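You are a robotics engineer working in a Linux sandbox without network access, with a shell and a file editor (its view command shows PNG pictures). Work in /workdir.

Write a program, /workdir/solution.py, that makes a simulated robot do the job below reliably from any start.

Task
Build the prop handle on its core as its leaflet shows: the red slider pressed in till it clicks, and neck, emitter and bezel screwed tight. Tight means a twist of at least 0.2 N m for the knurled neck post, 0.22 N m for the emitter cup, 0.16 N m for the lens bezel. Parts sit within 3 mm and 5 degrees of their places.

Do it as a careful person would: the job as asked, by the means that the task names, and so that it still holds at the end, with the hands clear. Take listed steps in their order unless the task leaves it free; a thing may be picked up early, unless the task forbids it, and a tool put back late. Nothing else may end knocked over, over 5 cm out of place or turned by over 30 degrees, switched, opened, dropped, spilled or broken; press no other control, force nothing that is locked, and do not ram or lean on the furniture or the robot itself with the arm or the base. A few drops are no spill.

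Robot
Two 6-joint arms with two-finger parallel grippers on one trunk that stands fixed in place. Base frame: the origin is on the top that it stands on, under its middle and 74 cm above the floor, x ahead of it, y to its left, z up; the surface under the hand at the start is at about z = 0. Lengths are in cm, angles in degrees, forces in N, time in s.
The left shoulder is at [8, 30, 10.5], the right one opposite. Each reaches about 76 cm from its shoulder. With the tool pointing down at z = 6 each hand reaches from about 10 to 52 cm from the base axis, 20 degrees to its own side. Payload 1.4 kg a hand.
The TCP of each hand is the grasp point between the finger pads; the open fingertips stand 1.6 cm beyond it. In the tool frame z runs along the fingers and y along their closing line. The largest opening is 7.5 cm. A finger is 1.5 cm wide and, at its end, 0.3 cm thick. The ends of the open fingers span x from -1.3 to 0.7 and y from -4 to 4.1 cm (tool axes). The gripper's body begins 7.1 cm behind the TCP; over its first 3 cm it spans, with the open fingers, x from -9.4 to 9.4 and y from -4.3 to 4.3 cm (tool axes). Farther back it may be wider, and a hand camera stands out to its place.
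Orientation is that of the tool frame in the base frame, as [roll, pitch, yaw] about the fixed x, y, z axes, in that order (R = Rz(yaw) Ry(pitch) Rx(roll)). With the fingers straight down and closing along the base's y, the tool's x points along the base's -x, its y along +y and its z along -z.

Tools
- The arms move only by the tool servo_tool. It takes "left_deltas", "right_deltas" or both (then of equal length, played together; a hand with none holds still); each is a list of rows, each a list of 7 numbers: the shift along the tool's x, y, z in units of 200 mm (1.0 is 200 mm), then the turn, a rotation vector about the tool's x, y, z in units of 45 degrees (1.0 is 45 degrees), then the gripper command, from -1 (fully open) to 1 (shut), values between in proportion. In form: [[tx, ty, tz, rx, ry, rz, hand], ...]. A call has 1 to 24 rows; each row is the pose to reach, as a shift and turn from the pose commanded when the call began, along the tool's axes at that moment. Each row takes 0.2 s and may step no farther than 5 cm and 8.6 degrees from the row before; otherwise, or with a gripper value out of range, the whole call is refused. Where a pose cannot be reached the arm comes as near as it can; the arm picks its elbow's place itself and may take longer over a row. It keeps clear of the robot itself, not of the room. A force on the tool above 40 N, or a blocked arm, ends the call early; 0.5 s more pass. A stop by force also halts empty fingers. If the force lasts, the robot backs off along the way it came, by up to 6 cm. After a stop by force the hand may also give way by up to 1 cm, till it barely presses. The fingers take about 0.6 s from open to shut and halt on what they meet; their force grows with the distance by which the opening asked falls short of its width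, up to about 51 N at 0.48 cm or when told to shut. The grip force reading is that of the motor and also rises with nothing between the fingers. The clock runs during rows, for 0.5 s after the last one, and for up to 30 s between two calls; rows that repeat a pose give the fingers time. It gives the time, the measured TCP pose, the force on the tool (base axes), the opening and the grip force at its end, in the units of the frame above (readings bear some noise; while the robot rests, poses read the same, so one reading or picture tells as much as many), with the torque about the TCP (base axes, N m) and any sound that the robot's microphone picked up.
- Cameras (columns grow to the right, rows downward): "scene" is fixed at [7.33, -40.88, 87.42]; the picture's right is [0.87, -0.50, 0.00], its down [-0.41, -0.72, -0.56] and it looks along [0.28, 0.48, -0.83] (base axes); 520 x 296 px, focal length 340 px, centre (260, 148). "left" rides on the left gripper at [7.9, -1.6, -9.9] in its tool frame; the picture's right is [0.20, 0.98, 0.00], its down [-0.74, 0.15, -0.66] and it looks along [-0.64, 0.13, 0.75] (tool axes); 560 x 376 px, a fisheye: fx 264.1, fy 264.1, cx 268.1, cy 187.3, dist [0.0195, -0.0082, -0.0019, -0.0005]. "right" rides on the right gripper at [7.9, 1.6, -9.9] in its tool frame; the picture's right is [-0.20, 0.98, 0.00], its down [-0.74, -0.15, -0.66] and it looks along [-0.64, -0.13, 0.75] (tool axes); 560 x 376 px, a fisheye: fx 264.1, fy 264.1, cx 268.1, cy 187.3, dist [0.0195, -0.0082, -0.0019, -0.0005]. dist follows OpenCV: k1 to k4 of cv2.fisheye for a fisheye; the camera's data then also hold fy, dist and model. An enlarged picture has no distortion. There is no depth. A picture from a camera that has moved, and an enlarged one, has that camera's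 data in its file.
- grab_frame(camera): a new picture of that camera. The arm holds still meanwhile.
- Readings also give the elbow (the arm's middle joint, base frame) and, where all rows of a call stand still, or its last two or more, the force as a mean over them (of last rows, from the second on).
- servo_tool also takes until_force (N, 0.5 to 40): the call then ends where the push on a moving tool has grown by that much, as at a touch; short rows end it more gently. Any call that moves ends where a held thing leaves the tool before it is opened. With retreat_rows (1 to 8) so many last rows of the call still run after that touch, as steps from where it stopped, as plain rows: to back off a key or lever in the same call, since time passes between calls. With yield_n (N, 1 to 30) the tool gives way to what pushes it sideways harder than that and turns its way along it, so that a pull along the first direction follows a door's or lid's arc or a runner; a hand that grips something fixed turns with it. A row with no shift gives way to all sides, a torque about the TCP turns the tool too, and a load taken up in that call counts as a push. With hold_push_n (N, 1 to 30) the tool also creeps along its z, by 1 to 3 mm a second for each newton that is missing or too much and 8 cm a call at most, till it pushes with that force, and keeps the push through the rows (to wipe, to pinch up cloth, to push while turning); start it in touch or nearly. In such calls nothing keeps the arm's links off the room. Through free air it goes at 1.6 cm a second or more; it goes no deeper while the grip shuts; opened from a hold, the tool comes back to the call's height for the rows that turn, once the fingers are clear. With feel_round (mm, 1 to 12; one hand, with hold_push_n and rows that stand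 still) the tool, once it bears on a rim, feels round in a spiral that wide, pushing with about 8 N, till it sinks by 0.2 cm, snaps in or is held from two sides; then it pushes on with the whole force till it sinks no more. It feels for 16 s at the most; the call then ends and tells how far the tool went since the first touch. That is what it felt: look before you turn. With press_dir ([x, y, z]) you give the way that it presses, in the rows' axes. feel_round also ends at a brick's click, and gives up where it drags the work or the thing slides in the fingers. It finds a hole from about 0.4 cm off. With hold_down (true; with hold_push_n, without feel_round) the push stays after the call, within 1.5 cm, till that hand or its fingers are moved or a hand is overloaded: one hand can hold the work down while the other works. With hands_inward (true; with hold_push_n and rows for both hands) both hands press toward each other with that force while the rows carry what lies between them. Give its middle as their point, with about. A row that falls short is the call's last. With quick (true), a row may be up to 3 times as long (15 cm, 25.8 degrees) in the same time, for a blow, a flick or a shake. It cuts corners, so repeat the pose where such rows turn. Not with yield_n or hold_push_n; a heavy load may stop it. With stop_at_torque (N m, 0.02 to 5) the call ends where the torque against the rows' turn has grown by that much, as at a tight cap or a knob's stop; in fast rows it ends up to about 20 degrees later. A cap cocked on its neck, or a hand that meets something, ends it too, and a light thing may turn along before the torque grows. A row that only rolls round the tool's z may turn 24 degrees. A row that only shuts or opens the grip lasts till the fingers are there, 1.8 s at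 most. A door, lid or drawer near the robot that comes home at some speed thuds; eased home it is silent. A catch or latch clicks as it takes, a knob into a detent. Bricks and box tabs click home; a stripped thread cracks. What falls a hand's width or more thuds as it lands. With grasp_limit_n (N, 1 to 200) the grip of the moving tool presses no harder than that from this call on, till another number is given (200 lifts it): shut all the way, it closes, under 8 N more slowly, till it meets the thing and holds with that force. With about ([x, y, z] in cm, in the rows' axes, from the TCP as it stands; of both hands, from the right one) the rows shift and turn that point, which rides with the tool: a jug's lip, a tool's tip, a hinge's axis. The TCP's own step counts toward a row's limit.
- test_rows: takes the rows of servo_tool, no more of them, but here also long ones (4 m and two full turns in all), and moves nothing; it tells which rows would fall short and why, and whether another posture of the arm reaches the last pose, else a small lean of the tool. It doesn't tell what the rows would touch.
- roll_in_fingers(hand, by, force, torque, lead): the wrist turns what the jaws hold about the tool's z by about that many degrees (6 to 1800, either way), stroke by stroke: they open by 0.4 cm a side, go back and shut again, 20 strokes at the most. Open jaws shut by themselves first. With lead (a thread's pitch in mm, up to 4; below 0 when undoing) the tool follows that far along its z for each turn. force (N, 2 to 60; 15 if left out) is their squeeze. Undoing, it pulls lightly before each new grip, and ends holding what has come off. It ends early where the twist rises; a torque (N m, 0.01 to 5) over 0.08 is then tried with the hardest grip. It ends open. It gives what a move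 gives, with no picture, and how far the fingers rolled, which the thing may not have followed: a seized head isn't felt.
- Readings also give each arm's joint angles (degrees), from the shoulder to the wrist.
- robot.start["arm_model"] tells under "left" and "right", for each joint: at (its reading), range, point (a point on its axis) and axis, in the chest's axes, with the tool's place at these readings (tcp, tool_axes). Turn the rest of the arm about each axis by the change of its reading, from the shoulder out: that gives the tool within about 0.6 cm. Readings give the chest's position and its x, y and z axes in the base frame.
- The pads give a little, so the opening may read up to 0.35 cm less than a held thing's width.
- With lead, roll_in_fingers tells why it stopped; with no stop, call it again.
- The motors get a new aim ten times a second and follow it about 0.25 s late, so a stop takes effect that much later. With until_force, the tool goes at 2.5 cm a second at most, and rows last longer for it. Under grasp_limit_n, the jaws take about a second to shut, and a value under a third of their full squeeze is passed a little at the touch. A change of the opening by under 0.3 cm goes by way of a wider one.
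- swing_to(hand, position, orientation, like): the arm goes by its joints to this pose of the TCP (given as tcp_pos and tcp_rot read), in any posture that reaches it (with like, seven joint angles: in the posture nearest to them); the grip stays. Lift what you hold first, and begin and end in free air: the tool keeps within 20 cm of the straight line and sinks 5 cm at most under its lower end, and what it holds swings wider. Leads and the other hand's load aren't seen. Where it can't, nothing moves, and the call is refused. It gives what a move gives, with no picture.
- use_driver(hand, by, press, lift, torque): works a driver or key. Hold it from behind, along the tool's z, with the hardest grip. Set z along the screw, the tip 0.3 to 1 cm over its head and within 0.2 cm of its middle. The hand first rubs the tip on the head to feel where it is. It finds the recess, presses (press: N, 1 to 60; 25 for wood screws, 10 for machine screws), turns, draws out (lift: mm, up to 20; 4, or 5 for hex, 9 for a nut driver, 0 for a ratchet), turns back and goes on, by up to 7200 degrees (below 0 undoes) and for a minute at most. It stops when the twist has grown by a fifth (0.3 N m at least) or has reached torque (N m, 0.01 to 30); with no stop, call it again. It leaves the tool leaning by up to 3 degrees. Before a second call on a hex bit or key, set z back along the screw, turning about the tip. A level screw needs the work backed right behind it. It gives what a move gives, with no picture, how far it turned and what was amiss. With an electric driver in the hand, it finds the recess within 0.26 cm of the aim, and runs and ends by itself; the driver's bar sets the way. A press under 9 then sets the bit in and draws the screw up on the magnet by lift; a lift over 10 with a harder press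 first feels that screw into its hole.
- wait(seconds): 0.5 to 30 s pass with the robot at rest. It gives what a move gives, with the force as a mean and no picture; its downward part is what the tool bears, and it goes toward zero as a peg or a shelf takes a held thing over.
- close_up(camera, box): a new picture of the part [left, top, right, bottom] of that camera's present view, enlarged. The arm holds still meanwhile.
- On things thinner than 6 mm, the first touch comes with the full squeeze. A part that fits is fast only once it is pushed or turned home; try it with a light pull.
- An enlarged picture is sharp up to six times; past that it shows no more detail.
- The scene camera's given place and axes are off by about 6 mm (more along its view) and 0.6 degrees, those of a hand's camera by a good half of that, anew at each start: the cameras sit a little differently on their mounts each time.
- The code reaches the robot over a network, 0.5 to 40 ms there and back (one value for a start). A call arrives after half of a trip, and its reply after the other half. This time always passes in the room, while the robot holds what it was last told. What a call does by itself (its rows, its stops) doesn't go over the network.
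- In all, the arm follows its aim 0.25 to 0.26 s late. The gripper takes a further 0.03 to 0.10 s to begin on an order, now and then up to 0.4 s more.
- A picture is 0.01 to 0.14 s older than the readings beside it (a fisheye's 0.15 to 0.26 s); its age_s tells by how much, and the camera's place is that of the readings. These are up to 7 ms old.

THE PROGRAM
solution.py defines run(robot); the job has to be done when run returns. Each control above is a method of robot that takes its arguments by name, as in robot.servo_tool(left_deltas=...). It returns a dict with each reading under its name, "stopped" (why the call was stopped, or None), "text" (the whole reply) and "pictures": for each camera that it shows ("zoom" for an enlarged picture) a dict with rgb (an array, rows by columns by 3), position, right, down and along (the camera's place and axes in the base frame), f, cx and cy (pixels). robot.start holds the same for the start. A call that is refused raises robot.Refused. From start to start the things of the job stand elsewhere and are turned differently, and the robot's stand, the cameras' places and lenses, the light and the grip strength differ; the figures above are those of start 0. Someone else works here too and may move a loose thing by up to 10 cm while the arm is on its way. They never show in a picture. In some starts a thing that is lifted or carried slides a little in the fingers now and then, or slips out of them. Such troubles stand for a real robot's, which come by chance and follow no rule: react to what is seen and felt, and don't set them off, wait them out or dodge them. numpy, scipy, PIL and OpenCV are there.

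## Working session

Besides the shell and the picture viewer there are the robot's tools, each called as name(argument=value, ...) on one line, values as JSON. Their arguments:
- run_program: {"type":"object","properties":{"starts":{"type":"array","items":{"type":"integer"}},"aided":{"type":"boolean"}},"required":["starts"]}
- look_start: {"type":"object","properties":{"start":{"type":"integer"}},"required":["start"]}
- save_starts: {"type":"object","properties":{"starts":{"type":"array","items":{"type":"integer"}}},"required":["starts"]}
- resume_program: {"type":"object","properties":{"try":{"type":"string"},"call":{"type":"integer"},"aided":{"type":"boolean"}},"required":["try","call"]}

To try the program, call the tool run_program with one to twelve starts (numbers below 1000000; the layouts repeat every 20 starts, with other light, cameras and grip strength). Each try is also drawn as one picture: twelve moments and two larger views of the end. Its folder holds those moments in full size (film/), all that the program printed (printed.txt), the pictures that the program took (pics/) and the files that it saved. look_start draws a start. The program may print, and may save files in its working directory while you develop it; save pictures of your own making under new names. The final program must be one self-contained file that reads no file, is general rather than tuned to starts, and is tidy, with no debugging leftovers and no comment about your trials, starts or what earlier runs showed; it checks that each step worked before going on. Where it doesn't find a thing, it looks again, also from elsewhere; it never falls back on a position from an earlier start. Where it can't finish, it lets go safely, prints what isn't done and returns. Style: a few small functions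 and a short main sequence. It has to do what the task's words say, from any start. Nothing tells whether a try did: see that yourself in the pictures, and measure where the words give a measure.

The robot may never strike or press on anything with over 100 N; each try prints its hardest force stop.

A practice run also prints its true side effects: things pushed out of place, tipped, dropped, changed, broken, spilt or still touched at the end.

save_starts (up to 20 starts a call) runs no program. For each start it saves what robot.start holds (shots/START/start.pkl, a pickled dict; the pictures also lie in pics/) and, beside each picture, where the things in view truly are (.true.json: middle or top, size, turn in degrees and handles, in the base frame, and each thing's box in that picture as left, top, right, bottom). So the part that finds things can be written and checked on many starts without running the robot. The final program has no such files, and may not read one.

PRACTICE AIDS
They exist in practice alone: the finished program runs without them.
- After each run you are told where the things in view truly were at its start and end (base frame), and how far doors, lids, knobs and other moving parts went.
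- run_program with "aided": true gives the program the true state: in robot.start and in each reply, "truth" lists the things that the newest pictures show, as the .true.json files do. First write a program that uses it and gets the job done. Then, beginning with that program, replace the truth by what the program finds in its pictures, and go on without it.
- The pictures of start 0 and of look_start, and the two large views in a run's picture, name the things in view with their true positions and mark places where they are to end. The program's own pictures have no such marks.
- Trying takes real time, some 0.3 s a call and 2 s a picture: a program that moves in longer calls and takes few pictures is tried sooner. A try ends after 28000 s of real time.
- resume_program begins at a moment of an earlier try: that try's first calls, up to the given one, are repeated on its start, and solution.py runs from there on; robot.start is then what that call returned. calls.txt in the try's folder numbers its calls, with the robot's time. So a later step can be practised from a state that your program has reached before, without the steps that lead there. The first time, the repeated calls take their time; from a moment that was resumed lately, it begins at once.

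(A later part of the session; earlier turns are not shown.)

```bash
cd /workdir && cat src/c_arm.py
```

```text
# ---------------------------------------------------------------- the arms

LIMITS = np.array([[-148, -88, 2, -88, 2, -118], [173, 118, 175, 88, 178, 118]], float)
SHOULDER, UPPER_ARM, FOREARM, WRIST, HAND = (6, 30, 10.5), 26.4, (24.5, 0, 6), 7.39, (4.4, 0, 16.64)
MASSES, STIFFNESS = np.array([1.5, 1., .45, .4, .7]), np.radians([80, 80, 80, 20, 10, 10])  # kg; N m a degree
OPEN = 7.5


def leaning(heading, lean):
    """The hand's orientation with its fingers leaning away from straight down, toward heading."""
    return rot(2, heading) @ rot(1, 180 - lean)


def forward(q, side):
    """The TCP's pose, and a point and the axis of each joint."""
    turret = rot(2, -side * q[0])
    base = np.array(SHOULDER) * [1, side, 1]
    shoulder = base + turret @ [2, 0, 0]
    elbow = shoulder + turret @ rot(1, q[1]) @ [0, 0, UPPER_ARM]
    knuckle = elbow + turret @ rot(1, q[1] + q[2] - 90) @ FOREARM
    pitched = turret @ rot(1, q[1] + q[2] + q[3] - 90)
    wrist = knuckle + pitched @ [WRIST, 0, 0]
    R = pitched @ rot(2, side * (q[4] - 90)) @ rot(0, -side * q[5]) @ rot(1, 90)
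    axes = [-side * UP, turret[:, 1], turret[:, 1], turret[:, 1], side * pitched[:, 2], -side * R[:, 2]]
    return pose(wrist + R @ HAND, R), np.array([base, shoulder, elbow, knuckle, wrist, wrist]), np.array(axes)


def inverse(T, side):
    """The joint angles for a pose of the TCP; far beyond the limits where the arm is too short."""
    w = T[:3, 3] - T[:3, :3] @ HAND - np.array(SHOULDER) * [1, side, 1]
    azimuth = np.degrees(np.arctan2(w[1], w[0]))
    R = rot(2, -azimuth) @ T[:3, :3]
    pitch = wrapped(np.degrees(np.arctan2(-R[2, 2], R[0, 2])) - 90) + 90
    yaw = np.degrees(np.arcsin(np.clip(R[1, 2], -1, 1)))
    roll = (rot(1, pitch) @ rot(2, yaw)).T @ R[:, 1]
    x, _, z = rot(2, -azimuth) @ w - [2, 0, 0] - rot(1, pitch) @ [WRIST, 0, 0]
    forearm = np.linalg.norm(FOREARM)
    cosine = (x * x + z * z - UPPER_ARM ** 2 - forearm ** 2) / (2 * UPPER_ARM * forearm)
    if abs(cosine) > 1:
        return np.full(6, 999.)
    bend = np.arccos(cosine)
    q2 = np.degrees(np.arctan2(x, z) - np.arctan2(forearm * np.sin(bend), UPPER_ARM + forearm * np.cos(bend)))
    q3 = np.degrees(bend + np.arctan2(FOREARM[2], FOREARM[0]))
    return np.array([-side * azimuth, q2, q3, pitch - q2 - q3 + 90, 90 + side * yaw,
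                     -side * np.degrees(np.arctan2(roll[2], roll[1]))])


def gravity(q, side):
    """The torque of the arm's weight on each joint."""
    T, points, axes = forward(q, side)
    masses = [*(points[1:4] + points[2:5]) / 2, points[4] + 2 * T[:3, 2], apply(T, [-3.5, 0, -9])]
    levers = (np.array(masses)[None] - points[:, None]) * (np.triu(np.ones((6, 5)), -1) * MASSES)[..., None]
    return -.0981 * (np.cross(levers.sum(1), UP) * axes).sum(1)


class Calibration:
    """A Kalman filter on how an arm differs from its readings.

    Its state: each joint's offset, sag under load and play, the camera's seat, and the kit's place from the arm.
    """
    MEAN = np.r_[np.zeros(6), 0, .05, .1, .55, .65, .3, .1, .07, .07, .07, .04, .04, np.zeros(12)]
    SIGMA = np.r_[1.5, 2, 2, 2, 2, 2.5, .001, .03, .04, .15, .3, .1, np.full(6, .04),
                  .35, .35, .35, np.radians([.35, .35, .35]), 1.2, 1.2, .2, np.radians([.2, .5, .01])]
    REST = np.array([.06, .06, .06, .12, .12, .15])

    def __init__(self, side, lens):
        self.side, self.lens, self.x, self.C = side, lens, self.MEAN.copy(), np.diag(self.SIGMA ** 2)

    def error(self, q, play, x):
        return x[:6] + x[6:12] * gravity(q, self.side) - x[12:18] * play

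    def stand(self, x):
        return twist(x[24:], np.array(SHOULDER) * [1, self.side, 1])

    def tool(self, q, play, x=None):
        x = self.x if x is None else x
        return self.stand(x) @ forward(q + self.error(q, play, x), self.side)[0]

    def seat(self, x=None):
        """The camera's displacement on the hand."""
        return twist((self.x if x is None else x)[18:24], self.lens)

    def aim(self, T, play):
        """The joint angles to ask for, so that the TCP truly comes to T."""
        q = inverse(inv(self.stand(self.x)) @ T, self.side)
        return q - self.error(q - self.x[:6], play, self.x)

    def camera_errors(self, q, play):
        """How the camera's twist depends on the state, and the covariance of what the state leaves unexplained."""
        def camera(x):
            return self.tool(q, play, x) @ self.seat(x) @ pose(self.lens)
        here = camera(self.x)
        J = np.array([twist_between(here, camera(self.x + 1e-4 * e)) / 1e-4 for e in np.eye(len(self.x))]).T
        return J, J[:, :6] * self.REST ** 2 @ J[:, :6].T + spread(.04, .08)

    def learn(self, J, rest, fit):
        """Takes in a fit of bodies to a view: the camera is off by the opposite twist."""
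        self.x, self.C = fit.update(self.x, self.C, -J, rest)


@lru_cache(None)
def finger(sign):
    """A finger's shapes, with the tip of its pad at y = 0: a thin wedge and the rib behind it."""
    wedge = [(.66, 0, 1.6), (-.65, 0, 1.6), (.66, .29, 1.6), (-.65, .29, 1.6),
             (.66, .23, -6), (-6.9, .23, -6), (.66, 1.6, -6), (-6.9, .6, -6)]
    rib = [(.66, .04, .6), (-1.3, .04, .6), (.66, .23, -6), (-6.5, .23, -6), (.66, 2.77, -6), (-6.5, 2.3, -6)]
    return [Hull(np.array(corners) * [1, sign, 1]) for corners in (wedge, rib)]


@lru_cache(None)
def hand_spheres(side):
    """Spheres (x, y, z, radius) that cover the shut hand, and how far each moves with the opening."""
    rows = [(x, y, -8, 2.3, 0) for x in (-1.3, -4.4, -7.4) for y in (-2.6, 0, 2.6)] + [(-4.4, 0, z, 3.6, 0) for z in (-12, -16.6)]
    rows += [(7.9, -1.6 * side, -9.9, 1.9, 0)] + [(x, -.2 * x * side, -11.5 + .15 * x, 1.3, 0) for x in (1, 3, 5)]
    for z in (1.6, 1.1, .5, -.2, -1, -2, -3.3, -4.6, -6):
        back = (1.6 - z) / 7.6
        for x in np.linspace(.66, -.65 - 6.25 * back, 3 + int(4 * back)):
            for y in (.23 * back, max(.29 + 1.31 * back, .29 - .414 * z)):
                rows += [(x, sign * y, z, .3 * back, sign / 2) for sign in (-1, 1)]
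    return np.array(rows)


class Arm:
    """One arm. Poses are true ones, in the frame of the kit as the cameras see it."""

    def __init__(self, robot, name):
        self.robot, self.name, self.side = robot, name, 1 if name == 'left' else -1
        self.opening, self.play, self.load, self.watching, self.clicked = OPEN, np.zeros(6), None, None, False
        self.read(robot.start)
        self.commanded = self.reading
        self.fisheye = View(robot.start['pictures'][name])
        self.mount = inv(self.reading) @ self.fisheye.T
        self.model = Calibration(self.side, self.mount[:3, 3])

    def read(self, reply):
        R = Rotation.from_euler('xyz', reply[self.name + '_tcp_rot'], degrees=True).as_matrix()
        self.reading = pose(reply[self.name + '_tcp_pos'], R)
        self.q, self.gap = inverse(self.reading, self.side), reply[self.name + '_finger_gap']
        self.force, self.moment = np.array(reply[self.name + '_contact_force']), np.array(reply[self.name + '_moment'])

    @property
    def T(self):
        return self.model.tool(self.q, self.play)

    @property
    def target(self):
        return self.model.tool(inverse(self.commanded, self.side), self.play)

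    def room(self, T):
        """How many degrees the joint that is nearest to a limit has left at this pose."""
        q = self.model.aim(T, 0)
        return min((q - LIMITS[0]).min(), (LIMITS[1] - q).min(), q[2] - 25)

    def spheres(self, T, gap, load=None):
        """Spheres that cover upper arm (4), forearm (5) and hand at a pose, and the load: a body at its pose in the hand."""
        hand, joints = hand_spheres(self.side), forward(self.model.aim(T, 0), self.side)[1]
        rows = [np.c_[np.linspace(joints[1], joints[2], 4, endpoint=False), (7.5, 5, 5, 5)],
                np.c_[np.linspace(joints[2], joints[3], 5), np.full(5, 4.5)],
                np.c_[apply(T, hand[:, :3] + np.outer(hand[:, 4], (0, gap, 0))), hand[:, 3]]]
        rows += [[[*apply(T @ load.T, shape.middle), shape.extent]] for shape in (load.shapes[:2] if load else ())]
        return np.concatenate(rows)

    def clearance(self, T, gap, obstacles, load=None, limit=2.):
        """How far the arm keeps from the obstacles and from itself, if that is under limit."""
        upper_arm, spheres = np.split(self.spheres(T, gap, load), [4])
        limit = Spheres(upper_arm).clearance(spheres[5:], limit)
        for obstacle in obstacles:
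            limit = obstacle.clearance(spheres, limit)
            if limit < -.5:
                break
        return limit

    def servo(self, commands, free=True, **options):
        """Plays poses as the motors read them. In free air, the next move makes up for what this one fell short."""
        for first in range(0, len(commands), 24):
            batch = commands[first:first + 24]
            steps = [twist_between(np.eye(4), inv(self.commanded) @ T) for T in batch]
            rows = [[*map(float, x[:3] / 20), *map(float, np.degrees(x[3:]) / 45), 1 - 2 * self.opening / OPEN] for x in steps]
            reply = self.robot.servo_tool(**{self.name + '_deltas': rows}, **options)
            reply['stopped'] = reply['stopped'] or ('out of reach' if 'out of reach' in reply['text'] else None)
            before = self.q
            self.read(reply)
            self.clicked |= any(sound in reply['text'].partition('heard:')[2] for sound in ('click', 'snap'))
            for change in np.diff([before, *([self.q] if reply['stopped'] else [inverse(T, self.side) for T in batch])], axis=0):
                self.play = np.clip(self.play + change / .7, -1, 1)
            self.commanded = self.reading if reply['stopped'] else batch[-1]
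            if reply['stopped']:
                break
        if free:
            self.commanded = twist(.6 * twist_between(self.commanded, self.reading), self.commanded[:3, 3]) @ self.commanded
        return reply

    def command(self, T):
        return forward(self.model.aim(T, self.play), self.side)[0]

    def follow(self, poses, step=4., turn=7., rest=0, **options):
        """Moves through poses along straight lines, in rows of at most step cm and turn degrees."""
        commands, here = [], self.target
        for T in poses:
            x = twist_between(here, T)
            n = int(np.ceil(max(np.linalg.norm(x[:3]) / step, np.degrees(np.linalg.norm(x[3:])) / turn, 1e-3)))
            commands += [self.command(twist(x * k / n, here[:3, 3]) @ here) for k in range(1, n + 1)]
            here = T
        return self.servo(commands + commands[-1:] * rest, **options)

    def settle(self, T, tolerance=.06):
        """Goes to a pose nearby, till the readings agree with it."""
        for _ in range(4):
            self.follow([T], step=1.5, rest=1)
            if np.linalg.norm(self.T[:3, 3] - T[:3, 3]) < tolerance:
                break

    def press(self, T, force):
        """Presses straight down at a pose: the command lies as far off as the soft joints give way."""
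        q = self.model.aim(T, self.play)
        _, points, axes = forward(q, self.side)
        torques = (np.cross(T[:3, 3] - points, -force * UP) * axes).sum(1) / 100
        self.servo([forward(q + torques * (1 / STIFFNESS + self.model.x[6:12]), self.side)[0]] * 3, free=False)

    def grip(self, opening, **options):
        self.opening = float(np.clip(opening, 0, OPEN))
        return self.servo([self.commanded], free=False, **options)

    def rest(self):
        """Stands still for so long that a picture shows the present pose."""
        self.servo([self.commanded] * 2, free=False)

    def fingers(self, T=None, gap=None):
        T, gap = self.T if T is None else T, self.gap if gap is None else gap
        return [Body('finger', finger(sign), T @ pose((0, sign * gap / 2, 0))) for sign in (-1, 1)]

    def look(self, point=None, radius=0.):
        """A view from the hand's camera: the whole of it, or enlarged to radius cm round a point."""
        seated = self.T @ self.model.seat()
        if point is None:
            return View(self.robot.grab_frame(camera=self.name)['pictures'][self.name], seated @ self.mount)
        self.fisheye.T = seated @ self.mount
        half = np.clip(self.fisheye.f * np.arctan2(radius, np.linalg.norm(point - self.fisheye.eye)), 36, 180)
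        middle = np.clip(self.fisheye.project(point), half, self.fisheye.size - half)
        box = [int(v) for v in (*(middle - half), *(middle + half))]
        return View(self.robot.close_up(camera=self.name, box=box)['pictures']['zoom'], seated @ self.mount)

    def register(self, view, bodies, blockers=(), enough=.4, doubt=.03):
        """Fits a view to bodies whose places are known within doubt, and learns from it. Gives the fit if it is good."""
        J, rest = self.model.camera_errors(self.q, self.play)
        rest = rest + spread(doubt, doubt)
        fit = Fit([view], bodies, view.eye, J @ self.model.C @ J.T + rest, blockers)
        if fit.score < enough:
            return None
        self.model.learn(J, rest, fit)
        view.T = inv(fit.motion) @ view.T
        return fit

    def find_fingers(self):
        """Learns the camera's seat from where it sees the open fingers."""
        view = self.look(apply(self.T, [0, 0, 0]), 5.5)
        view.T = inv(self.T) @ view.T
        J, rest = np.eye(len(self.model.x))[18:24], spread(.02, .3)
        fit = Fit([view], self.fingers(np.eye(4)), view.eye, J @ self.model.C @ J.T)
        if fit.score > .3:
            self.model.learn(J, rest, fit)
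        return fit.score > .3
```

```bash
cd /workdir && cat src/d_kit.py
```

```text
# ---------------------------------------------------------------- the kit

def ring(radius, height, chamfer=.08, hole=.46):
    return Lathe((hole, 0), (radius - chamfer, 0), (radius, chamfer), (radius, height - chamfer),
                 (radius - chamfer, height), (hole, height), (hole, 0))


def fin(radius):
    return Lathe((.46, 0), (.85, 0), (.85, .2), (radius - .06, .2), (radius, .26), (radius, .74), (radius - .06, .8),
                 (.85, .8), (.85, 1), (.46, 1), (.46, 0))


def post(top):
    """The profile of a post with a threaded end."""
    return (.395, top - 1.42), (.365, top - 1.4), (.365, top - .2), (.3, top), (0, top)


def wire(corners, height, radius):
    """Straight pieces of round wire that lie level, from corner to corner."""
    pieces = []
    for a, b in zip(np.array(corners), np.array(corners[1:])):
        side = np.r_[unit(b - a)[::-1] * [-1, 1], 0]
        section = [radius * (side * np.cos(t) + UP * np.sin(t)) for t in np.linspace(0, 2 * np.pi, 12, endpoint=False)]
        pieces.append(Hull([np.r_[end, height] + s for end in (a, b) for s in section]))
    return pieces


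SHAPES = {
    'belt ring': [ring(1.75, .5), *wire([(-.71, -1.4), (-.83, -3), (-.47, -3.34), (.47, -3.34), (.83, -3), (.71, -1.4)], .25, .17)],
    'collar': [ring(1.98, 1, .09)],
    'leather ring': [ring(1.735, 1.6, .12)],
    'brass spacer': [ring(1.8, .5)],
    'housing': [ring(1.75, 4.2), block((-3.12, -1.42), (-1.04, 1.04), (1.45, 4.18)),
                block((-2.83, -2.08), (-.75, .75), (4.17, 4.19), hollow=True)],
    'slider': [block((-.35, .35), (-.7, .7), (0, 2)), block((-.29, .29), (-.69, .69), (2, 3.57))],
    'copper ring': [ring(1.75, .7, .15)],
    'neck': [Lathe((0, 0), (1.28, 0), (1.34, .06), (1.34, 1.74), (1.28, 1.8), (.395, 1.8), *post(5.8))],
    'small fin': [fin(1.5)],
    'medium fin': [fin(1.9)],
    'large fin': [fin(2.3)],
    'cup': [Lathe((0, 0), (1.24, 0), (1.3, .06), (1.3, .6), (2.1, 1.2), (2.1, 2.42), (2.02, 2.5), (1.66, 2.5), (1.66, 3.2),
                  (1.42, 3.2), (1.42, 1.8), (0, 1.8))],
    'lamp': [Lathe((0, 0), (1.25, 0), (1.345, .1), (1.345, 2.2), (1.25, 2.3), (.95, 2.3), (.95, 1.4), (0, 1.4))],
    'lens': [Lathe((0, 0), (.8, 0), (.88, .1), (.88, .6), (1.335, .6), (1.335, 1.35), (1.02, 1.35), (1.02, 1.6), (.75, 1.85),
                   (.4, 2), (0, 2.05))],
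    'bezel': [Lathe((1.75, 0), (2.07, 0), (2.14, .08), (2.14, 2.62), (2.07, 2.7), (1.1, 2.7), (1.1, 2.3), (1.75, 2.3), (1.75, 0))],
    'core': [Lathe((0, 3.6), (.395, 3.6), *post(19.05))],
    'holder': [Lathe((0, 1.2), (4, 1.2), (4, 2.9), (3.8, 3.1), (0, 3.1))],
    'peg': [Lathe((0, 1.2), (.88, 1.2), (.88, 2), (.37, 2), (.37, 3.3), (0, 3.3))],
    'slider rest': [block((-1.16, 1.16), (-1.55, 1.55), (1.2, 2.35))],
    'lens rest': [block((-1.6, 1.6), (-1.6, 1.6), (1.2, 2))],
    'board': [block((-13.3, 38), (-43, 43), (0, 1.2))],
    'leaflet': [Hull([(x, y, z) for x, z in ((19.1, 1.2), (37, 30.5), (38, 1.2)) for y in (-21.5, 21.5)])],
    'table and walls': [block((-99, 99), (-99, 99), (-9, 0)), block((39, 60), (-99, 99), (0, 99)),
                        block((-99, 99), (-80, -57), (0, 99))],
    'trunk': [Lathe((0, 0), (6.3, 0), (6.3, 8), (4, 11), (4, 70), (0, 70)), block((-6, 12), (18.5, 41.5), (0, 7)),
              block((-6, 12), (-41.5, -18.5), (0, 7))],
}
# The leaflet: the parts in their order, and the height of each one's foot on the core.
LEAFLET = [('belt ring', 3.6), ('collar', 4.1), ('leather ring', 5.1), ('brass spacer', 6.7), ('leather ring', 7.2),
           ('brass spacer', 8.8), ('leather ring', 9.3), ('brass spacer', 10.9), ('leather ring', 11.4), ('housing', 13),
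           ('slider', 15.2), ('copper ring', 17.2), ('neck', 17.9), ('small fin', 19.7), ('medium fin', 20.7),
           ('large fin', 21.7), ('cup', 22.7), ('lamp', 24.5), ('lens', 26.2), ('bezel', 25.2)]
# Where the parts wait, on the kit's board. Lamp, lens and bezel lie anywhere.
PEGS = [('belt ring', 0, 11), ('collar', 7.8, 26), ('leather ring', -7.8, 18.5), ('leather ring', 7.8, 11),
        ('leather ring', 0, 18.5), ('leather ring', 7.8, 18.5), ('brass spacer', 0, 33.5), ('brass spacer', -7.8, 26),
        ('brass spacer', -7.8, 11), ('housing', 0, 26), ('copper ring', -7.8, -26.6), ('small fin', -7.8, -11),
        ('medium fin', 7.8, -26.6), ('large fin', 0, -11), ('neck', 0, -18.8), ('cup', 7.8, -18.8)]
# How high above its foot a part is gripped, and its width there.
GRIPS = {'belt ring': (.25, 3.35), 'collar': (.5, 3.8), 'leather ring': (.9, 3.3), 'brass spacer': (.25, 3.4),
         'housing': (3.8, 3.35), 'slider': (3.1, 1.4), 'copper ring': (.45, 3.3), 'neck': (1.4, 2.65),
         'small fin': (.55, 3), 'medium fin': (.55, 3.8), 'large fin': (.55, 4.6), 'cup': (2, 4.2), 'lamp': (2, 2.7),
         'lens': (1.35, 2.67), 'bezel': (1.9, 4.25)}
# Gripped across, along their x, two parts have another middle and width.
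ACROSS = {'housing': (-.73, 4.78), 'slider': (0, .58)}
CLOCKED = ('belt ring', 'housing', 'slider')
TWO_SIDED = ('belt ring', 'collar', 'leather ring', 'brass spacer', 'copper ring', 'small fin', 'medium fin', 'large fin')
# A screwed part's thread: its pitch (cm) and the least twist that makes it tight (N m).
SCREWED = {'neck': (.125, .2), 'cup': (.125, .22), 'bezel': (.15, .16)}
BOARD, PEG, THREAD = 1.2, 2., .5
# The parts' colours (see chroma) less the board's; the others are grey.
GREY, COLOURS = (-.2, 0, .2), {'leather ring': (.15, -.07, -.08), 'brass spacer': (.21, .17, -.38), 'neck': (.29, .17, -.46),
                               'slider': (.62, -.29, -.33), 'copper ring': (.33, 0, -.33), 'lamp': (-.55, -.05, .6),
                               'lens': (-.42, .35, .07), 'bezel': (.37, -.04, -.33)}


def body(name, p):
    return Body(name, SHAPES[name], pose(p))


class Kit:
    """What is known of the things: the parts that wait, the stack on the core, and what stands fixed."""

    def __init__(self, middle):
        def at(name, x=0., y=0., z=0.):
            return body(name, np.r_[middle, 0] + (x, y, z))
        self.parts = [at(name, x, y, PEG) for name, x, y in PEGS] + [at('slider', 7.8, -11, BOARD)]
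        self.holder, self.board, self.stack = at('holder', -.8, .07), at('board'), [at('core', -.8, .07)]
        self.fittings = [self.holder, at('slider rest', 7.8, -11), at('lens rest', 0, -26.6)] + [at('peg', x, y) for _, x, y in PEGS]
        self.room = [self.board, at('leaflet'), at('table and walls'), body('trunk', (0, 0, 0))]

    def ground(self, points, overhang=0.):
        """The height of the board or the table under some points."""
        return BOARD * (self.board.shapes[0].distance(points * [1, 1, 0] - self.board.p + BOARD / 2 * UP) < overhang)

    def levelled(self, part, eye):
        """A part that is seen to stand about upright on table, board or peg is taken to stand exactly so."""
        floor = min((0, BOARD, PEG), key=lambda z: abs(z - part.p[2]))
        if part.tilt > 4 or abs(floor - part.p[2]) > .4:
            return part
        middle = part.middle + (eye - part.middle) * (floor - part.p[2]) / (eye - part.middle)[2]
        return part.at(pose((*middle[:2], floor), rot(2, heading_of(part.T))))

    def landmarks(self):
        return self.parts + self.stack + [self.holder]

    def obstacles(self, but=None):
        return [thing for thing in self.room + self.stack + self.parts + self.fittings if thing is not but]


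def chroma(logs):
    """The logarithms of a colour's channels, less their mean."""
    return logs - logs.mean(-1, keepdims=True)


def background(logs, seen):
    """The smooth colours of a surface that is seen at some cells of a grid, without what lies on it."""
    median = np.median(logs[seen], axis=0)
    weight = np.float32(seen & (np.linalg.norm(chroma(logs - median), axis=-1) < .2) & (np.abs(logs - median).mean(-1) < .6))
    return (cv2.blur(logs * weight[..., None], (45, 45)) + .01 * median) / (cv2.blur(weight, (45, 45))[..., None] + .01)


def strangers(view, kit, blockers, names, cell=.3):
    """Where a view shows something in the colour of one of these parts, before board or table: the largest first."""
    grid = np.stack(np.meshgrid(np.arange(-3, 66, cell), np.arange(-57, 60, cell), [0], indexing='ij'), -1)[:, :, 0]
    grid[..., 2] = kit.ground(grid) + .1
    free, on_board = np.linalg.norm(grid - view.eye, axis=-1) < 50, grid[..., 2] > BOARD
    free[free] = unhidden(view, grid[free], [*blockers, *kit.obstacles(kit.board)])
    free = cv2.erode(free.astype(np.uint8), np.ones((3, 3))) > 0
    if (free & on_board).sum() < 100:
        return []
    logs = 2 * np.log(sample(cv2.GaussianBlur(view.tones, (0, 0), .7), view.project(grid).clip(0, view.size - 1)))
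    board = background(logs, free & on_board)
    usual = np.where(on_board[..., None], board, background(logs, free & ~on_board) if (free & ~on_board).any() else board)
    change, found = np.linalg.norm(chroma(logs - usual), axis=-1), []
    odd = free & (change + .3 * np.abs((logs - usual).mean(-1)) > .27)
    for name in names:
        misfit = np.linalg.norm(chroma(logs - board) - COLOURS.get(name, GREY), axis=-1)
        mask = cv2.morphologyEx((odd & (misfit < np.minimum(change, .4))).astype(np.uint8), cv2.MORPH_CLOSE, np.ones((3, 3)))
        count, labels = cv2.connectedComponents(cv2.morphologyEx(mask, cv2.MORPH_OPEN, np.ones((3, 3))))
        blobs = [grid[labels == label] for label in range(1, count)]
        found += [(len(blob), name, blob.mean(0)) for blob in blobs if 1.5 < len(blob) * cell ** 2 < 70]
    return [blob[1:] for blob in sorted(found, key=lambda blob: -blob[0])]


def corners_of(shapes):
    """Points whose hull covers some shapes."""
    turns = [rot(2, degrees) for degrees in range(0, 360, 15)]
    return np.concatenate([shape.corners if isinstance(shape, Hull) else [R @ (r, 0, z) for R in turns for r, z in shape.profile]
                           for shape in shapes])


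def resting(name, R, place):
    """A part that is turned by R and stands with its middle over a place."""
    corners = corners_of(SHAPES[name]) @ R.T
    return Body(name, SHAPES[name], pose(place - [*(corners.min(0) + corners.max(0))[:2] / 2, corners[:, 2].min()], R))


def attitudes(name):
    """Ways in which a part may lie, some 25 degrees apart."""
    for tilt, count in ((0, 1), (20, 6), (55, 12), (90, 15), (125, 12), (160, 6), (180, 1))[:4 if name in TWO_SIDED else 7]:
        for spin in range(0, 360, 360 if name not in CLOCKED else 90 if tilt % 180 else 24):
            yield from (rot(2, yaw) @ rot(1, tilt) @ rot(2, spin) for yaw in np.arange(count) * 360 / count)


def refit(view, part, shift, turn, blockers):
    """A part as it fits a view near its given pose, and the fit."""
    fit = Fit([view], [part], part.middle, spread(shift, turn), blockers, guesses=2)
    return part.at(fit.motion @ part.T), fit


def recognise(view, name, spot, kit, blockers):
    """A part as it lies, if a view shows it in front of a spot on the ground."""
    def evidence(trial):
        return trial[1].count * (trial[1].score - (.4 if trial[0].tilt < 30 else .47))

    slope, small, trials, blockers = (view.eye - spot) / (view.eye - spot)[2], view.shrunk(2.5), [], [*blockers, *kit.obstacles()]
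    for R in attitudes(name):
        rise = resting(name, R, spot * [1, 1, 0]).middle[2]
        ground = kit.ground(spot + slope * (rise + BOARD / 2 - spot[2]), .5)
        part = resting(name, R, spot + slope * (rise + ground - spot[2]) - rise * UP)
        trials.append(refit(small, part, [.7, .7, .4], 8, [other for other in blockers if other is not kit.board]))
    trials = [refit(view, part, .2, 3, blockers) for part, _ in sorted(trials, key=evidence)[-6:]]
    best = max(trials, key=evidence)
    return kit.levelled(best[0], view.eye) if evidence(best) > 4 else None
```

```bash
cd /workdir && cat src/e_plan.py
```

```text
# ---------------------------------------------------------------- planning moves

PAD = 1.1  # a part is gripped so far beyond the TCP


def gripping(name, heading, lean):
    """The hand's pose in the frame of a part that it grips."""
    middle = ACROSS[name][0] if name in ACROSS and heading % 180 == 90 else 0
    return pose((middle, 0, GRIPS[name][0]), leaning(heading, lean)) @ pose((0, 0, -PAD))


def is_across(name, grasp):
    return name in ACROSS and abs(grasp[0, 1]) > .995


def width_of(name, grasp):
    """How wide a part is between the fingers."""
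    return (ACROSS if is_across(name, grasp) else GRIPS)[name][1]


def bearing(arm, p):
    """The heading from the arm's shoulder to a point."""
    return np.degrees(np.arctan2(p[1] - SHOULDER[1] * arm.side, p[0] - SHOULDER[0]))


def fits(arm, poses, gap, obstacles, margin=.15, room=4):
    return all(arm.room(T) > room for T in poses) and all(arm.clearance(T, gap, obstacles, limit=margin) >= margin for T in poses)


def hands_at(arm, corners, spacing=1.5):
    """The hand's poses on the way through some sets of joint angles."""
    poses = []
    for a, b in zip(corners, corners[1:]):
        n = int(np.abs(b - a) @ [.8, .8, .7, .4, .3, .15] / spacing / 1.3) + 1
        poses += [arm.model.tool(q, 0) for q in np.linspace(a, b, n + 1)[1:]]
    return poses


def route(arm, goal, obstacles, load=None):
    """A way by the joints to a pose that keeps clear of the obstacles: the shortest of some random ones."""
    ends, gap, random = (arm.target, goal), max(arm.gap, arm.opening), np.random.default_rng(0)
    first, last = (arm.model.aim(T, 0) for T in ends)
    spare = [arm.clearance(T, gap, obstacles, load) - .1 for T in ends]

    def clear(T):
        need = min(1.5, *(s + .25 * np.linalg.norm((T - end)[:3, 3]) for s, end in zip(spare, ends)))
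        return arm.clearance(T, gap, obstacles, load, need) >= need

    def detour(size):
        shares = np.sort(random.uniform(0, 1, random.integers(1, 3)))
        offset = size * (random.normal(size=6) * [1, .7, .7, 1, 1, .5] + [0, -1, -.3, .5, 0, 0])
        return [first, *(np.clip(first + s * (last - first) + offset, *(LIMITS + [[6], [-6]])) for s in shares), last]

    ways = [[first, last]] + [detour(size) for size in np.linspace(3, 28, 400)]
    for way in sorted(ways, key=lambda way: np.linalg.norm(np.diff(way, axis=0) * [1, 1, 1, .5, .4, .2], axis=1).sum()):
        poses = hands_at(arm, way)
        if all(clear(T) for start in (2, 0, 1, 3) for T in poses[start::4]):
            return hands_at(arm, way, 3.)
    raise Trouble(f'the {arm.name} arm finds no free way')
```

```bash
cd /workdir && cat src/f_job.py
```

```text
# ---------------------------------------------------------------- the work

class Workshop:
    """The two arms at the kit."""

    def __init__(self, robot):
        self.robot, self.kit = robot, Kit((33, 3))
        self.arms = [Arm(robot, 'left'), Arm(robot, 'right')]

    def other(self, arm):
        return self.arms[arm is self.arms[0]]

    def around(self, arm, but=None):
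        """All that an arm has to keep clear of."""
        other = self.other(arm)
        return self.kit.obstacles(but) + [Spheres(other.spheres(other.T, other.gap) + [0, 0, 0, 1.5])]

    def hands(self):
        return [finger for arm in self.arms for finger in arm.fingers()]

    def travel(self, arm, goal, rest=3):
        arm.watching = None
        reply = arm.follow(route(arm, goal, self.around(arm), arm.load), rest=rest)
        if reply['stopped']:
            raise Trouble(f'the {arm.name} arm was stopped on its way')

    def park(self, arm):
        self.travel(arm, pose((26, 32 * arm.side, 17), leaning(0, 30)), rest=0)

    def find_kit(self):
        """Finds the kit in a hand camera's view: the best of some fits that begin at several places in front of the robot."""
        for x, y, heading in ((22, 26, -25), (26, 30, -50), (24, 28, 0)):
            for arm in self.arms:
                self.travel(arm, pose((x, y * arm.side, 15), leaning(heading * arm.side, 0)))
                view, (J, _) = arm.look(), arm.model.camera_errors(arm.q, arm.play)
                C, guesses = J @ arm.model.C @ J.T + spread([3, 2.5, 0], 0), [(32, y) for y in range(-9, 22, 6)]
                trials = [(Fit([view], Kit(guess).landmarks(), view.eye, C, arm.fingers()), guess) for guess in guesses]
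                fit, guess = max(trials, key=lambda trial: trial[0].score)
                if fit.score > .45:
                    return Kit(guess + (fit.x[:3] @ fit.motion[:3, :3])[:2])
        raise Trouble('the kit is not to be seen')

    def calibrate(self, arm):
        """Looks at the kit from several sides, to learn how the arm differs from its readings."""
        self.travel(arm, pose((30, 28 * arm.side, 15), leaning(0, 30)))
        arm.find_fingers()
        good = 0
        for x, y, z, heading, lean in [(4, 22, 12, 0, 0), (2, 19, 11, -45, 15), (-5, 24, 10, 10, 35), (-5, 26, 17, -20, 20),
                                       (0, 15, 21, -45, 40), (-2, 25, 11, -60, 35), (-8, 16, 14, 0, 25), (4, 30, 14, -40, 25)]:
            T = pose(self.kit.board.p + (x, y * arm.side, z), leaning(heading * arm.side, lean))
            if good < 6 and fits(arm, [T], OPEN, self.around(arm), 1.):
                self.travel(arm, T)
                good += arm.register(arm.look(), self.kit.landmarks(), self.hands()) is not None
        self.park(arm)
        if good < 3:
            raise Trouble(f'the {arm.name} camera does not find the kit')

    def search(self, names):
        """Looks over the table from one place after another, till it has found these parts."""
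        names = list(names)
        for x, y, z, heading in [(20, 16, 15, -30), (26, 26, 15, 0), (24, 20, 15, -85), (26, 36, 14, 55), (38, 24, 14, -60),
                                 (26, 20, 13, -125), (24, 40, 12, 100)]:
            for arm in self.arms[::-1]:
                T = pose((x, y * arm.side, z), leaning(heading * arm.side, 0))
                if names and fits(arm, [T], OPEN, self.kit.obstacles(), 1., 2):
                    self.make_way(arm, [T])
                    arm.opening = OPEN
                    self.travel(arm, T)
                    self.spot(arm, names)
        if names:
            raise Trouble(f'not found: {", ".join(names)}')

    def spot(self, arm, names):
        """Takes a close look at what has the colour of a missing part. What it finds, it strikes off the names."""
        view, blockers = arm.look(), arm.fingers() + self.around(arm)[-1:]
        arm.register(view, self.kit.landmarks(), blockers)
        for spot, colour in strangers(view, self.kit, blockers):
            for name in [name for name in names if np.linalg.norm(colour - COLOURS.get(name, GREY)) < .3]:
                part = recognise(arm.look(spot, 5), name, spot, self.kit, blockers)
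                if part:
                    self.kit.parts.append(part)
                    names.remove(name)
                    break

    # ------------------------------------------------------------ picking

    def turns(self, arm, name, grasp, seat, entry):
        """The widest range of turns of a seat, about its axis, to which an arm can bring a part with this grasp."""
        def works(turn):
            way = [raised(seat @ pose(R=rot(2, turn)), dz) @ grasp for dz in (entry + 3, entry, max(entry - 1.5, 0))]
            return fits(arm, way, width_of(name, grasp) + 1, obstacles, .05, 5)

        obstacles, natural = self.kit.obstacles(), bearing(arm, seat[:3, 3]) - heading_of(seat @ grasp)
        good = np.array([turn for turn in ([0] if name in CLOCKED else natural + np.arange(-72, 73, 6)) if works(turn)])
        return max(np.split(good, np.flatnonzero(np.diff(good) > 7) + 1), key=len)

    def grasps(self, part):
        """Arms and grasps for a part, the handiest first."""
        options = []
        for arm in self.arms:
            for heading in range(-180, 180, 90 if part.name == 'slider' else 9):
                for lean in (40, 45, 35, 30, 25):
                    grasp = gripping(part.name, heading, lean)
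                    cost = abs(wrapped(heading_of(part.T @ grasp) - bearing(arm, part.p))) + 3 * abs(lean - 40)
                    options.append((cost - 3 * arm.side * part.p[1] + 25 * (heading % 36 != 18) + 15 * (heading % 2), arm, grasp))
        return [option[1:] for option in sorted(options, key=lambda option: option[0])]

    def choose(self, part, seat, entry):
        """An arm, a grasp and an opening with which it can take a part and bring it to its seat."""
        corners = [shape.corners for shape in part.shapes[1:] if isinstance(part.shapes[0], Lathe)]
        lugs = [Body('lug', [Hull(np.concatenate(corners))], part.T)] if corners else []
        for arm, grasp in self.grasps(part):
            G, width = part.T @ grasp, width_of(part.name, grasp)
            if not is_across(part.name, grasp) and not (fits(arm, [G], width, lugs, .05) and fits(arm, [G], width + 1.6, lugs, .35)):
                continue
            if fits(arm, [G, raised(G, 2), raised(G, 5)], width + 1.6, self.kit.obstacles(part), .1):
                turns = self.turns(arm, part.name, grasp, seat, entry)
                if len(turns) > (12 if part.name in SCREWED else 0 if part.name in CLOCKED else 4):
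                    return arm, grasp, turns
        raise Trouble(f'no grasp fits the {part.name}')

    def sighted(self, arm, part):
        """The part where the hand's camera sees it now, or None."""
        others = [other for other in self.kit.landmarks() if other is not part]
        fit = Fit([arm.look(part.middle, 4.5)], [part], part.middle, spread([.4, .4, .08], [.7, .7, 3]),
                  self.hands() + others + self.kit.fittings[:3] + [self.kit.board])
        return part.at(level(fit, part.middle) @ part.T) if fit.score > .35 else None

    def pick(self, arm, part, grasp):
        arm.opening = width_of(part.name, grasp) + 1.6
        self.travel(arm, raised(part.T @ grasp, 4))
        arm.register(arm.look(), self.kit.landmarks(), self.hands())
        seen = self.sighted(arm, part)
        self.kit.parts.remove(part)
        if seen is None:
            raise Trouble(f'the {part.name} is not where it was')
        G = seen.T @ grasp
        arm.follow([raised(G, 1.2)], step=1.5, rest=1)
        if arm.follow([G], step=.4, until_force=8)['stopped']:
            arm.follow([raised(G, 4)])
            raise Trouble(f'the fingers met something at the {part.name}')
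        arm.settle(G, .12)
        arm.grip(0, grasp_limit_n=200)
        arm.load = part.at(inv(arm.T) @ seen.T)
        arm.load.T[1, 3] -= apply(arm.load.T @ grasp, PAD * UP)[1]
        arm.follow([raised(arm.T, 1.8)], step=.6, free=False)
        arm.follow([raised(arm.target, 4)], step=2)
        self.check_grip(arm)

    def check_grip(self, arm):
        if abs(arm.gap - width_of(arm.load.name, inv(arm.load.T))) > .4:
            raise Trouble(f'the {arm.load.name} is not in the fingers')

    # ------------------------------------------------------------ placing

    def watch(self, arm, point, work):
        """Brings an arm to where its camera sees a point from the side of the other hand's poses (work)."""
        worker = self.other(arm)
        others = self.kit.obstacles() + [Spheres(worker.spheres(T, OPEN) + [0, 0, 0, 2.5]) for T in work]
        best = heading_of(work[0]) - 85 * arm.side
        if arm.watching is not None and abs(arm.watching[0] - best) < 25 and np.linalg.norm(arm.watching[1] - point) < 3:
            if fits(arm, [arm.T], OPEN, others, .5):
                return
        for heading in sorted(range(-120, 121, 10), key=lambda h: abs(h - best) + .3 * abs(h - bearing(arm, point))):
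            for distance, height, lean in ((11, 9, 48), (14, 10, 50), (7, 8, 50), (13, -6, 63), (9, -4, 63)):
                T = pose(point + rot(2, heading) @ (-distance, 0, height), leaning(heading, lean))
                if fits(arm, [T], OPEN, others, 1.):
                    arm.opening = OPEN
                    self.travel(arm, T)
                    arm.watching = heading, point
                    return
        raise Trouble(f'the {arm.name} arm finds no place to watch from')

    def measure(self, arm, point, doubt):
        """Sees from both hands how the held part lies to the stack, and corrects its pose in the hand."""
        held, axes, blockers = arm.load.at(arm.T @ arm.load.T), np.kron(np.eye(2), arm.T[:3, :3]), self.hands()
        x, C = np.zeros(6), axes @ spread(np.array([1, .4, 1]) * doubt, np.array([3, 10, 3]) * doubt) @ axes.T
        if held.name != 'slider' and not is_across(held.name, inv(arm.load.T)):
            C[5, 5] += np.radians(10 * doubt) ** 2
        origin, seen = apply(arm.T, PAD * UP), 0
        for eye in (arm, self.other(arm)):
            view, moved = eye.look(point, 3.4), held.at(twist(x, origin) @ held.T)
            anchor = eye.register(view, self.kit.stack, blockers + [moved], enough=.3, doubt=.1)
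            noise, sight = spread(.02, .5), unit(point - view.eye)
            noise[:3, :3] += .25 ** 2 * np.outer(sight, sight)
            fit = Fit([view], [moved], origin, C + noise, blockers + self.kit.stack)
            if anchor and fit.score > .3:
                x, C = fit.update(x, C, np.eye(6), noise)
                seen += 1
        arm.load = held.at(inv(arm.T) @ twist(x, origin) @ held.T)
        return seen

    def align(self, arm, goal, doubt=.3):
        """Holds the part at a goal near the stack, as both cameras see it."""
        for _ in range(5):
            arm.rest()
            self.check_grip(arm)
            before = arm.T @ arm.load.T
            seen = self.measure(arm, before[:3, 3] + .3 * UP, doubt)
            change, doubt = twist_between(before, arm.T @ arm.load.T), .15 if seen == 2 else .5
            arm.settle(goal @ inv(arm.load.T))
            if seen == 2 and np.linalg.norm(change[:3]) < .15 and np.degrees(np.linalg.norm(change[3:])) < 2:
                return

    def height(self, arm, seat):
        return (arm.T @ arm.load.T)[2, 3] - seat[2, 3]

    def lead_down(self, arm, seat, entry, depth, slack=.15):
        """Lowers the held part from entry to depth cm over its seat. Where it meets something, it is aligned anew."""
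        for attempt in range(7):
            arm.follow([raised(seat, entry + .6) @ inv(arm.load.T)], step=.8, rest=1)
            aim = pose(rot(2, 90 * attempt) @ (.12 * (attempt > 1), 0, 0)) @ seat
            self.align(arm, raised(aim, entry + .3))
            for dz, step in ((max(entry - 1.6, depth), .2), (depth, .5)):
                if arm.follow([raised(aim, dz) @ inv(arm.load.T)], step=step, until_force=5 + attempt, free=False)['stopped'] or dz == depth:
                    break
            self.check_grip(arm)
            if self.height(arm, seat) < depth + slack:
                return
            entry = min(entry, self.height(arm, seat))
        raise Trouble(f'the {arm.load.name} does not go on')

    def make_way(self, arm, poses):
        """Parks the other arm, if it is near these poses of an arm."""
        if not fits(arm, poses, OPEN, self.around(arm)[-1:], 1., -99):
            self.park(self.other(arm))

    def bring(self, name, seat, entry):
        """Takes a part and holds it over the stack. Gives the arm, and the seats to which it can turn the part."""
        part = next(part for part in self.kit.parts if part.name == name)
        arm, grasp, turns = self.choose(part, seat, entry)
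        seats = [seat @ pose(R=rot(2, turn)) for turn in turns[::-1]]
        work = [raised(seats[len(seats) // 2], dz) @ grasp for dz in (entry, entry + 4, max(entry - 9, 0))]
        self.make_way(arm, work + [raised(part.T @ grasp, dz) for dz in (0, 6)])
        self.pick(arm, part, grasp)
        self.travel(arm, raised(seats[len(seats) // 2], entry + 3) @ inv(arm.load.T), rest=0)
        self.watch(self.other(arm), seat[:3, 3] + entry * UP, work)
        return arm, seats

    def let_go(self, arm, seat):
        """Opens the fingers, draws the hand back, and takes the part for mounted at its seat."""
        part, arm.load = arm.load.at(seat), None
        arm.grip(arm.gap + 1.2)
        self.kit.stack.append(part)
        here = arm.T
        away = [pose(rot(2, heading_of(here)) @ (-4.5, 0, dz)) @ here for dz in (2.5, 1, 4, 0)]
        arm.follow([max(away, key=lambda T: min(arm.clearance(T, arm.gap, self.around(arm), limit=1.), arm.room(T) / 4))], step=1.5, rest=3)
        return part

    def check_seat(self, arm, part):
        """Makes sure that a part sits on the stack as it should. Gives by how much it is turned."""
        middle, rest = part.middle, [other for other in self.kit.stack if other is not part]
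        for eye in (arm, self.other(arm)):
            view = eye.look(middle, 4.5)
            eye.register(view, rest, self.hands() + [part], enough=.3, doubt=.1)
            fit = Fit([view], [part], middle, spread([.06, .06, .15], [.5, .5, 10 if part.name in CLOCKED else .1]), self.hands() + rest)
            if fit.score > .35 and abs(fit.x[2]) < .22:
                return np.degrees(fit.x[5])
        raise Trouble(f'the {part.name} does not sit on the stack')

    def slip_on(self, name, seat, entry):
        """Mounts a part that only has to be lowered on to the stack, as far as the hand can go."""
        arm, seats = self.bring(name, seat, entry)
        seat, lowest = seats[len(seats) // 2], entry
        while lowest > .05 and fits(arm, [raised(seat, max(lowest - .2, .05)) @ inv(arm.load.T)], arm.gap + .3, self.around(arm), .1):
            lowest = max(lowest - .2, .05)
        self.lead_down(arm, seat, entry, lowest, .3)
        part = self.let_go(arm, seat)
        part.T = part.T @ pose(R=rot(2, self.check_seat(arm, part)))

    def press_in(self, name, seat, entry):
        """Leads a part into its slot and presses it till it clicks."""
        arm, (seat,) = self.bring(name, seat, entry)
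        arm.clicked = False
        self.lead_down(arm, seat, entry, .1, .9)
        for force in (1.5, 3, 4.5, 6):
            if arm.clicked:
                break
            arm.press(raised(seat, .1) @ inv(arm.load.T), force)
        arm.press(seat @ inv(arm.load.T), 0)
        self.check_seat(arm, self.let_go(arm, seat))
        if not arm.clicked:
            raise Trouble(f'the {name} has not clicked')

    def screw_on(self, name, seat, entry):
        """Screws a part on, stroke by stroke, till it is tight."""
        arm, seats = self.bring(name, seat, entry)
        self.lead_down(arm, seats[len(seats) // 2], entry, THREAD - .1, .3)
        (pitch, tight), grasp, height = SCREWED[name], inv(arm.load.T), self.height(arm, seat)
        self.make_way(arm, [T @ grasp for T in seats[::3]])
        arm.follow([raised(T, height) @ grasp for T in seats[len(seats) // 2::-1]], turn=8, free=False)
        seats, opening, drag = seats[:(len(seats) - 1) // 6 * 6 + 1], arm.gap + 1, []
        for stroke in range(50):
            heights = height - .1 - pitch * np.arange(len(seats)) / 60
            if arm.follow([raised(T, dz) @ grasp for T, dz in zip(seats, heights)][1:], turn=8, free=False, stop_at_torque=tight)['stopped']:
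                if self.tighten(arm, seats, grasp, opening, np.median(drag or 0) + 1.6 * tight):
                    return self.check_seat(arm, self.let_go(arm, seat))
            drag.append(arm.moment[2])
            height = max(heights[-1] + .1, 0)
            self.regrip(arm, [raised(T, height) @ grasp for T in seats], opening)
        raise Trouble(f'the {name} does not get tight')

    def regrip(self, arm, stroke, opening):
        """Opens the fingers, goes back to the beginning of a stroke and grips again."""
        arm.grip(opening)
        arm.follow([T for T in stroke[:0:-1] if wrapped(heading_of(T) - heading_of(arm.T)) > 3] + stroke[:1], turn=8, rest=1)
        arm.grip(0)
        self.check_grip(arm)

    def tighten(self, arm, seats, grasp, opening, torque):
        """Turns on in small steps till the twist, read at rest, has come to torque."""
        self.regrip(arm, [T @ grasp for T in seats], opening)
        twists = [0.]
        for turn in range(4, 6 * len(seats) - 6, 4):
            arm.follow([seats[0] @ pose(R=rot(2, -turn)) @ grasp], free=False, rest=3)
            twists.append(arm.moment[2])
            if np.mean(twists[-2:]) > torque:
                break
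        arm.follow([arm.T], free=False)
        return np.mean(twists[-2:]) > torque

    def mount(self, name, height):
        """Mounts the next part, with its foot at this height."""
        seat = raised(self.kit.stack[0].T, height)
        entry = max(part.p[2] + part.height for part in self.kit.stack) - height
        if name == 'slider':
            housing = self.kit.stack[-1]
            self.press_in(name, housing.T @ pose((-2.45, 0, height - housing.p[2])), housing.p[2] + housing.height - height)
        elif name in SCREWED:
            self.screw_on(name, seat, entry)
        else:
            self.slip_on(name, seat, entry)
```

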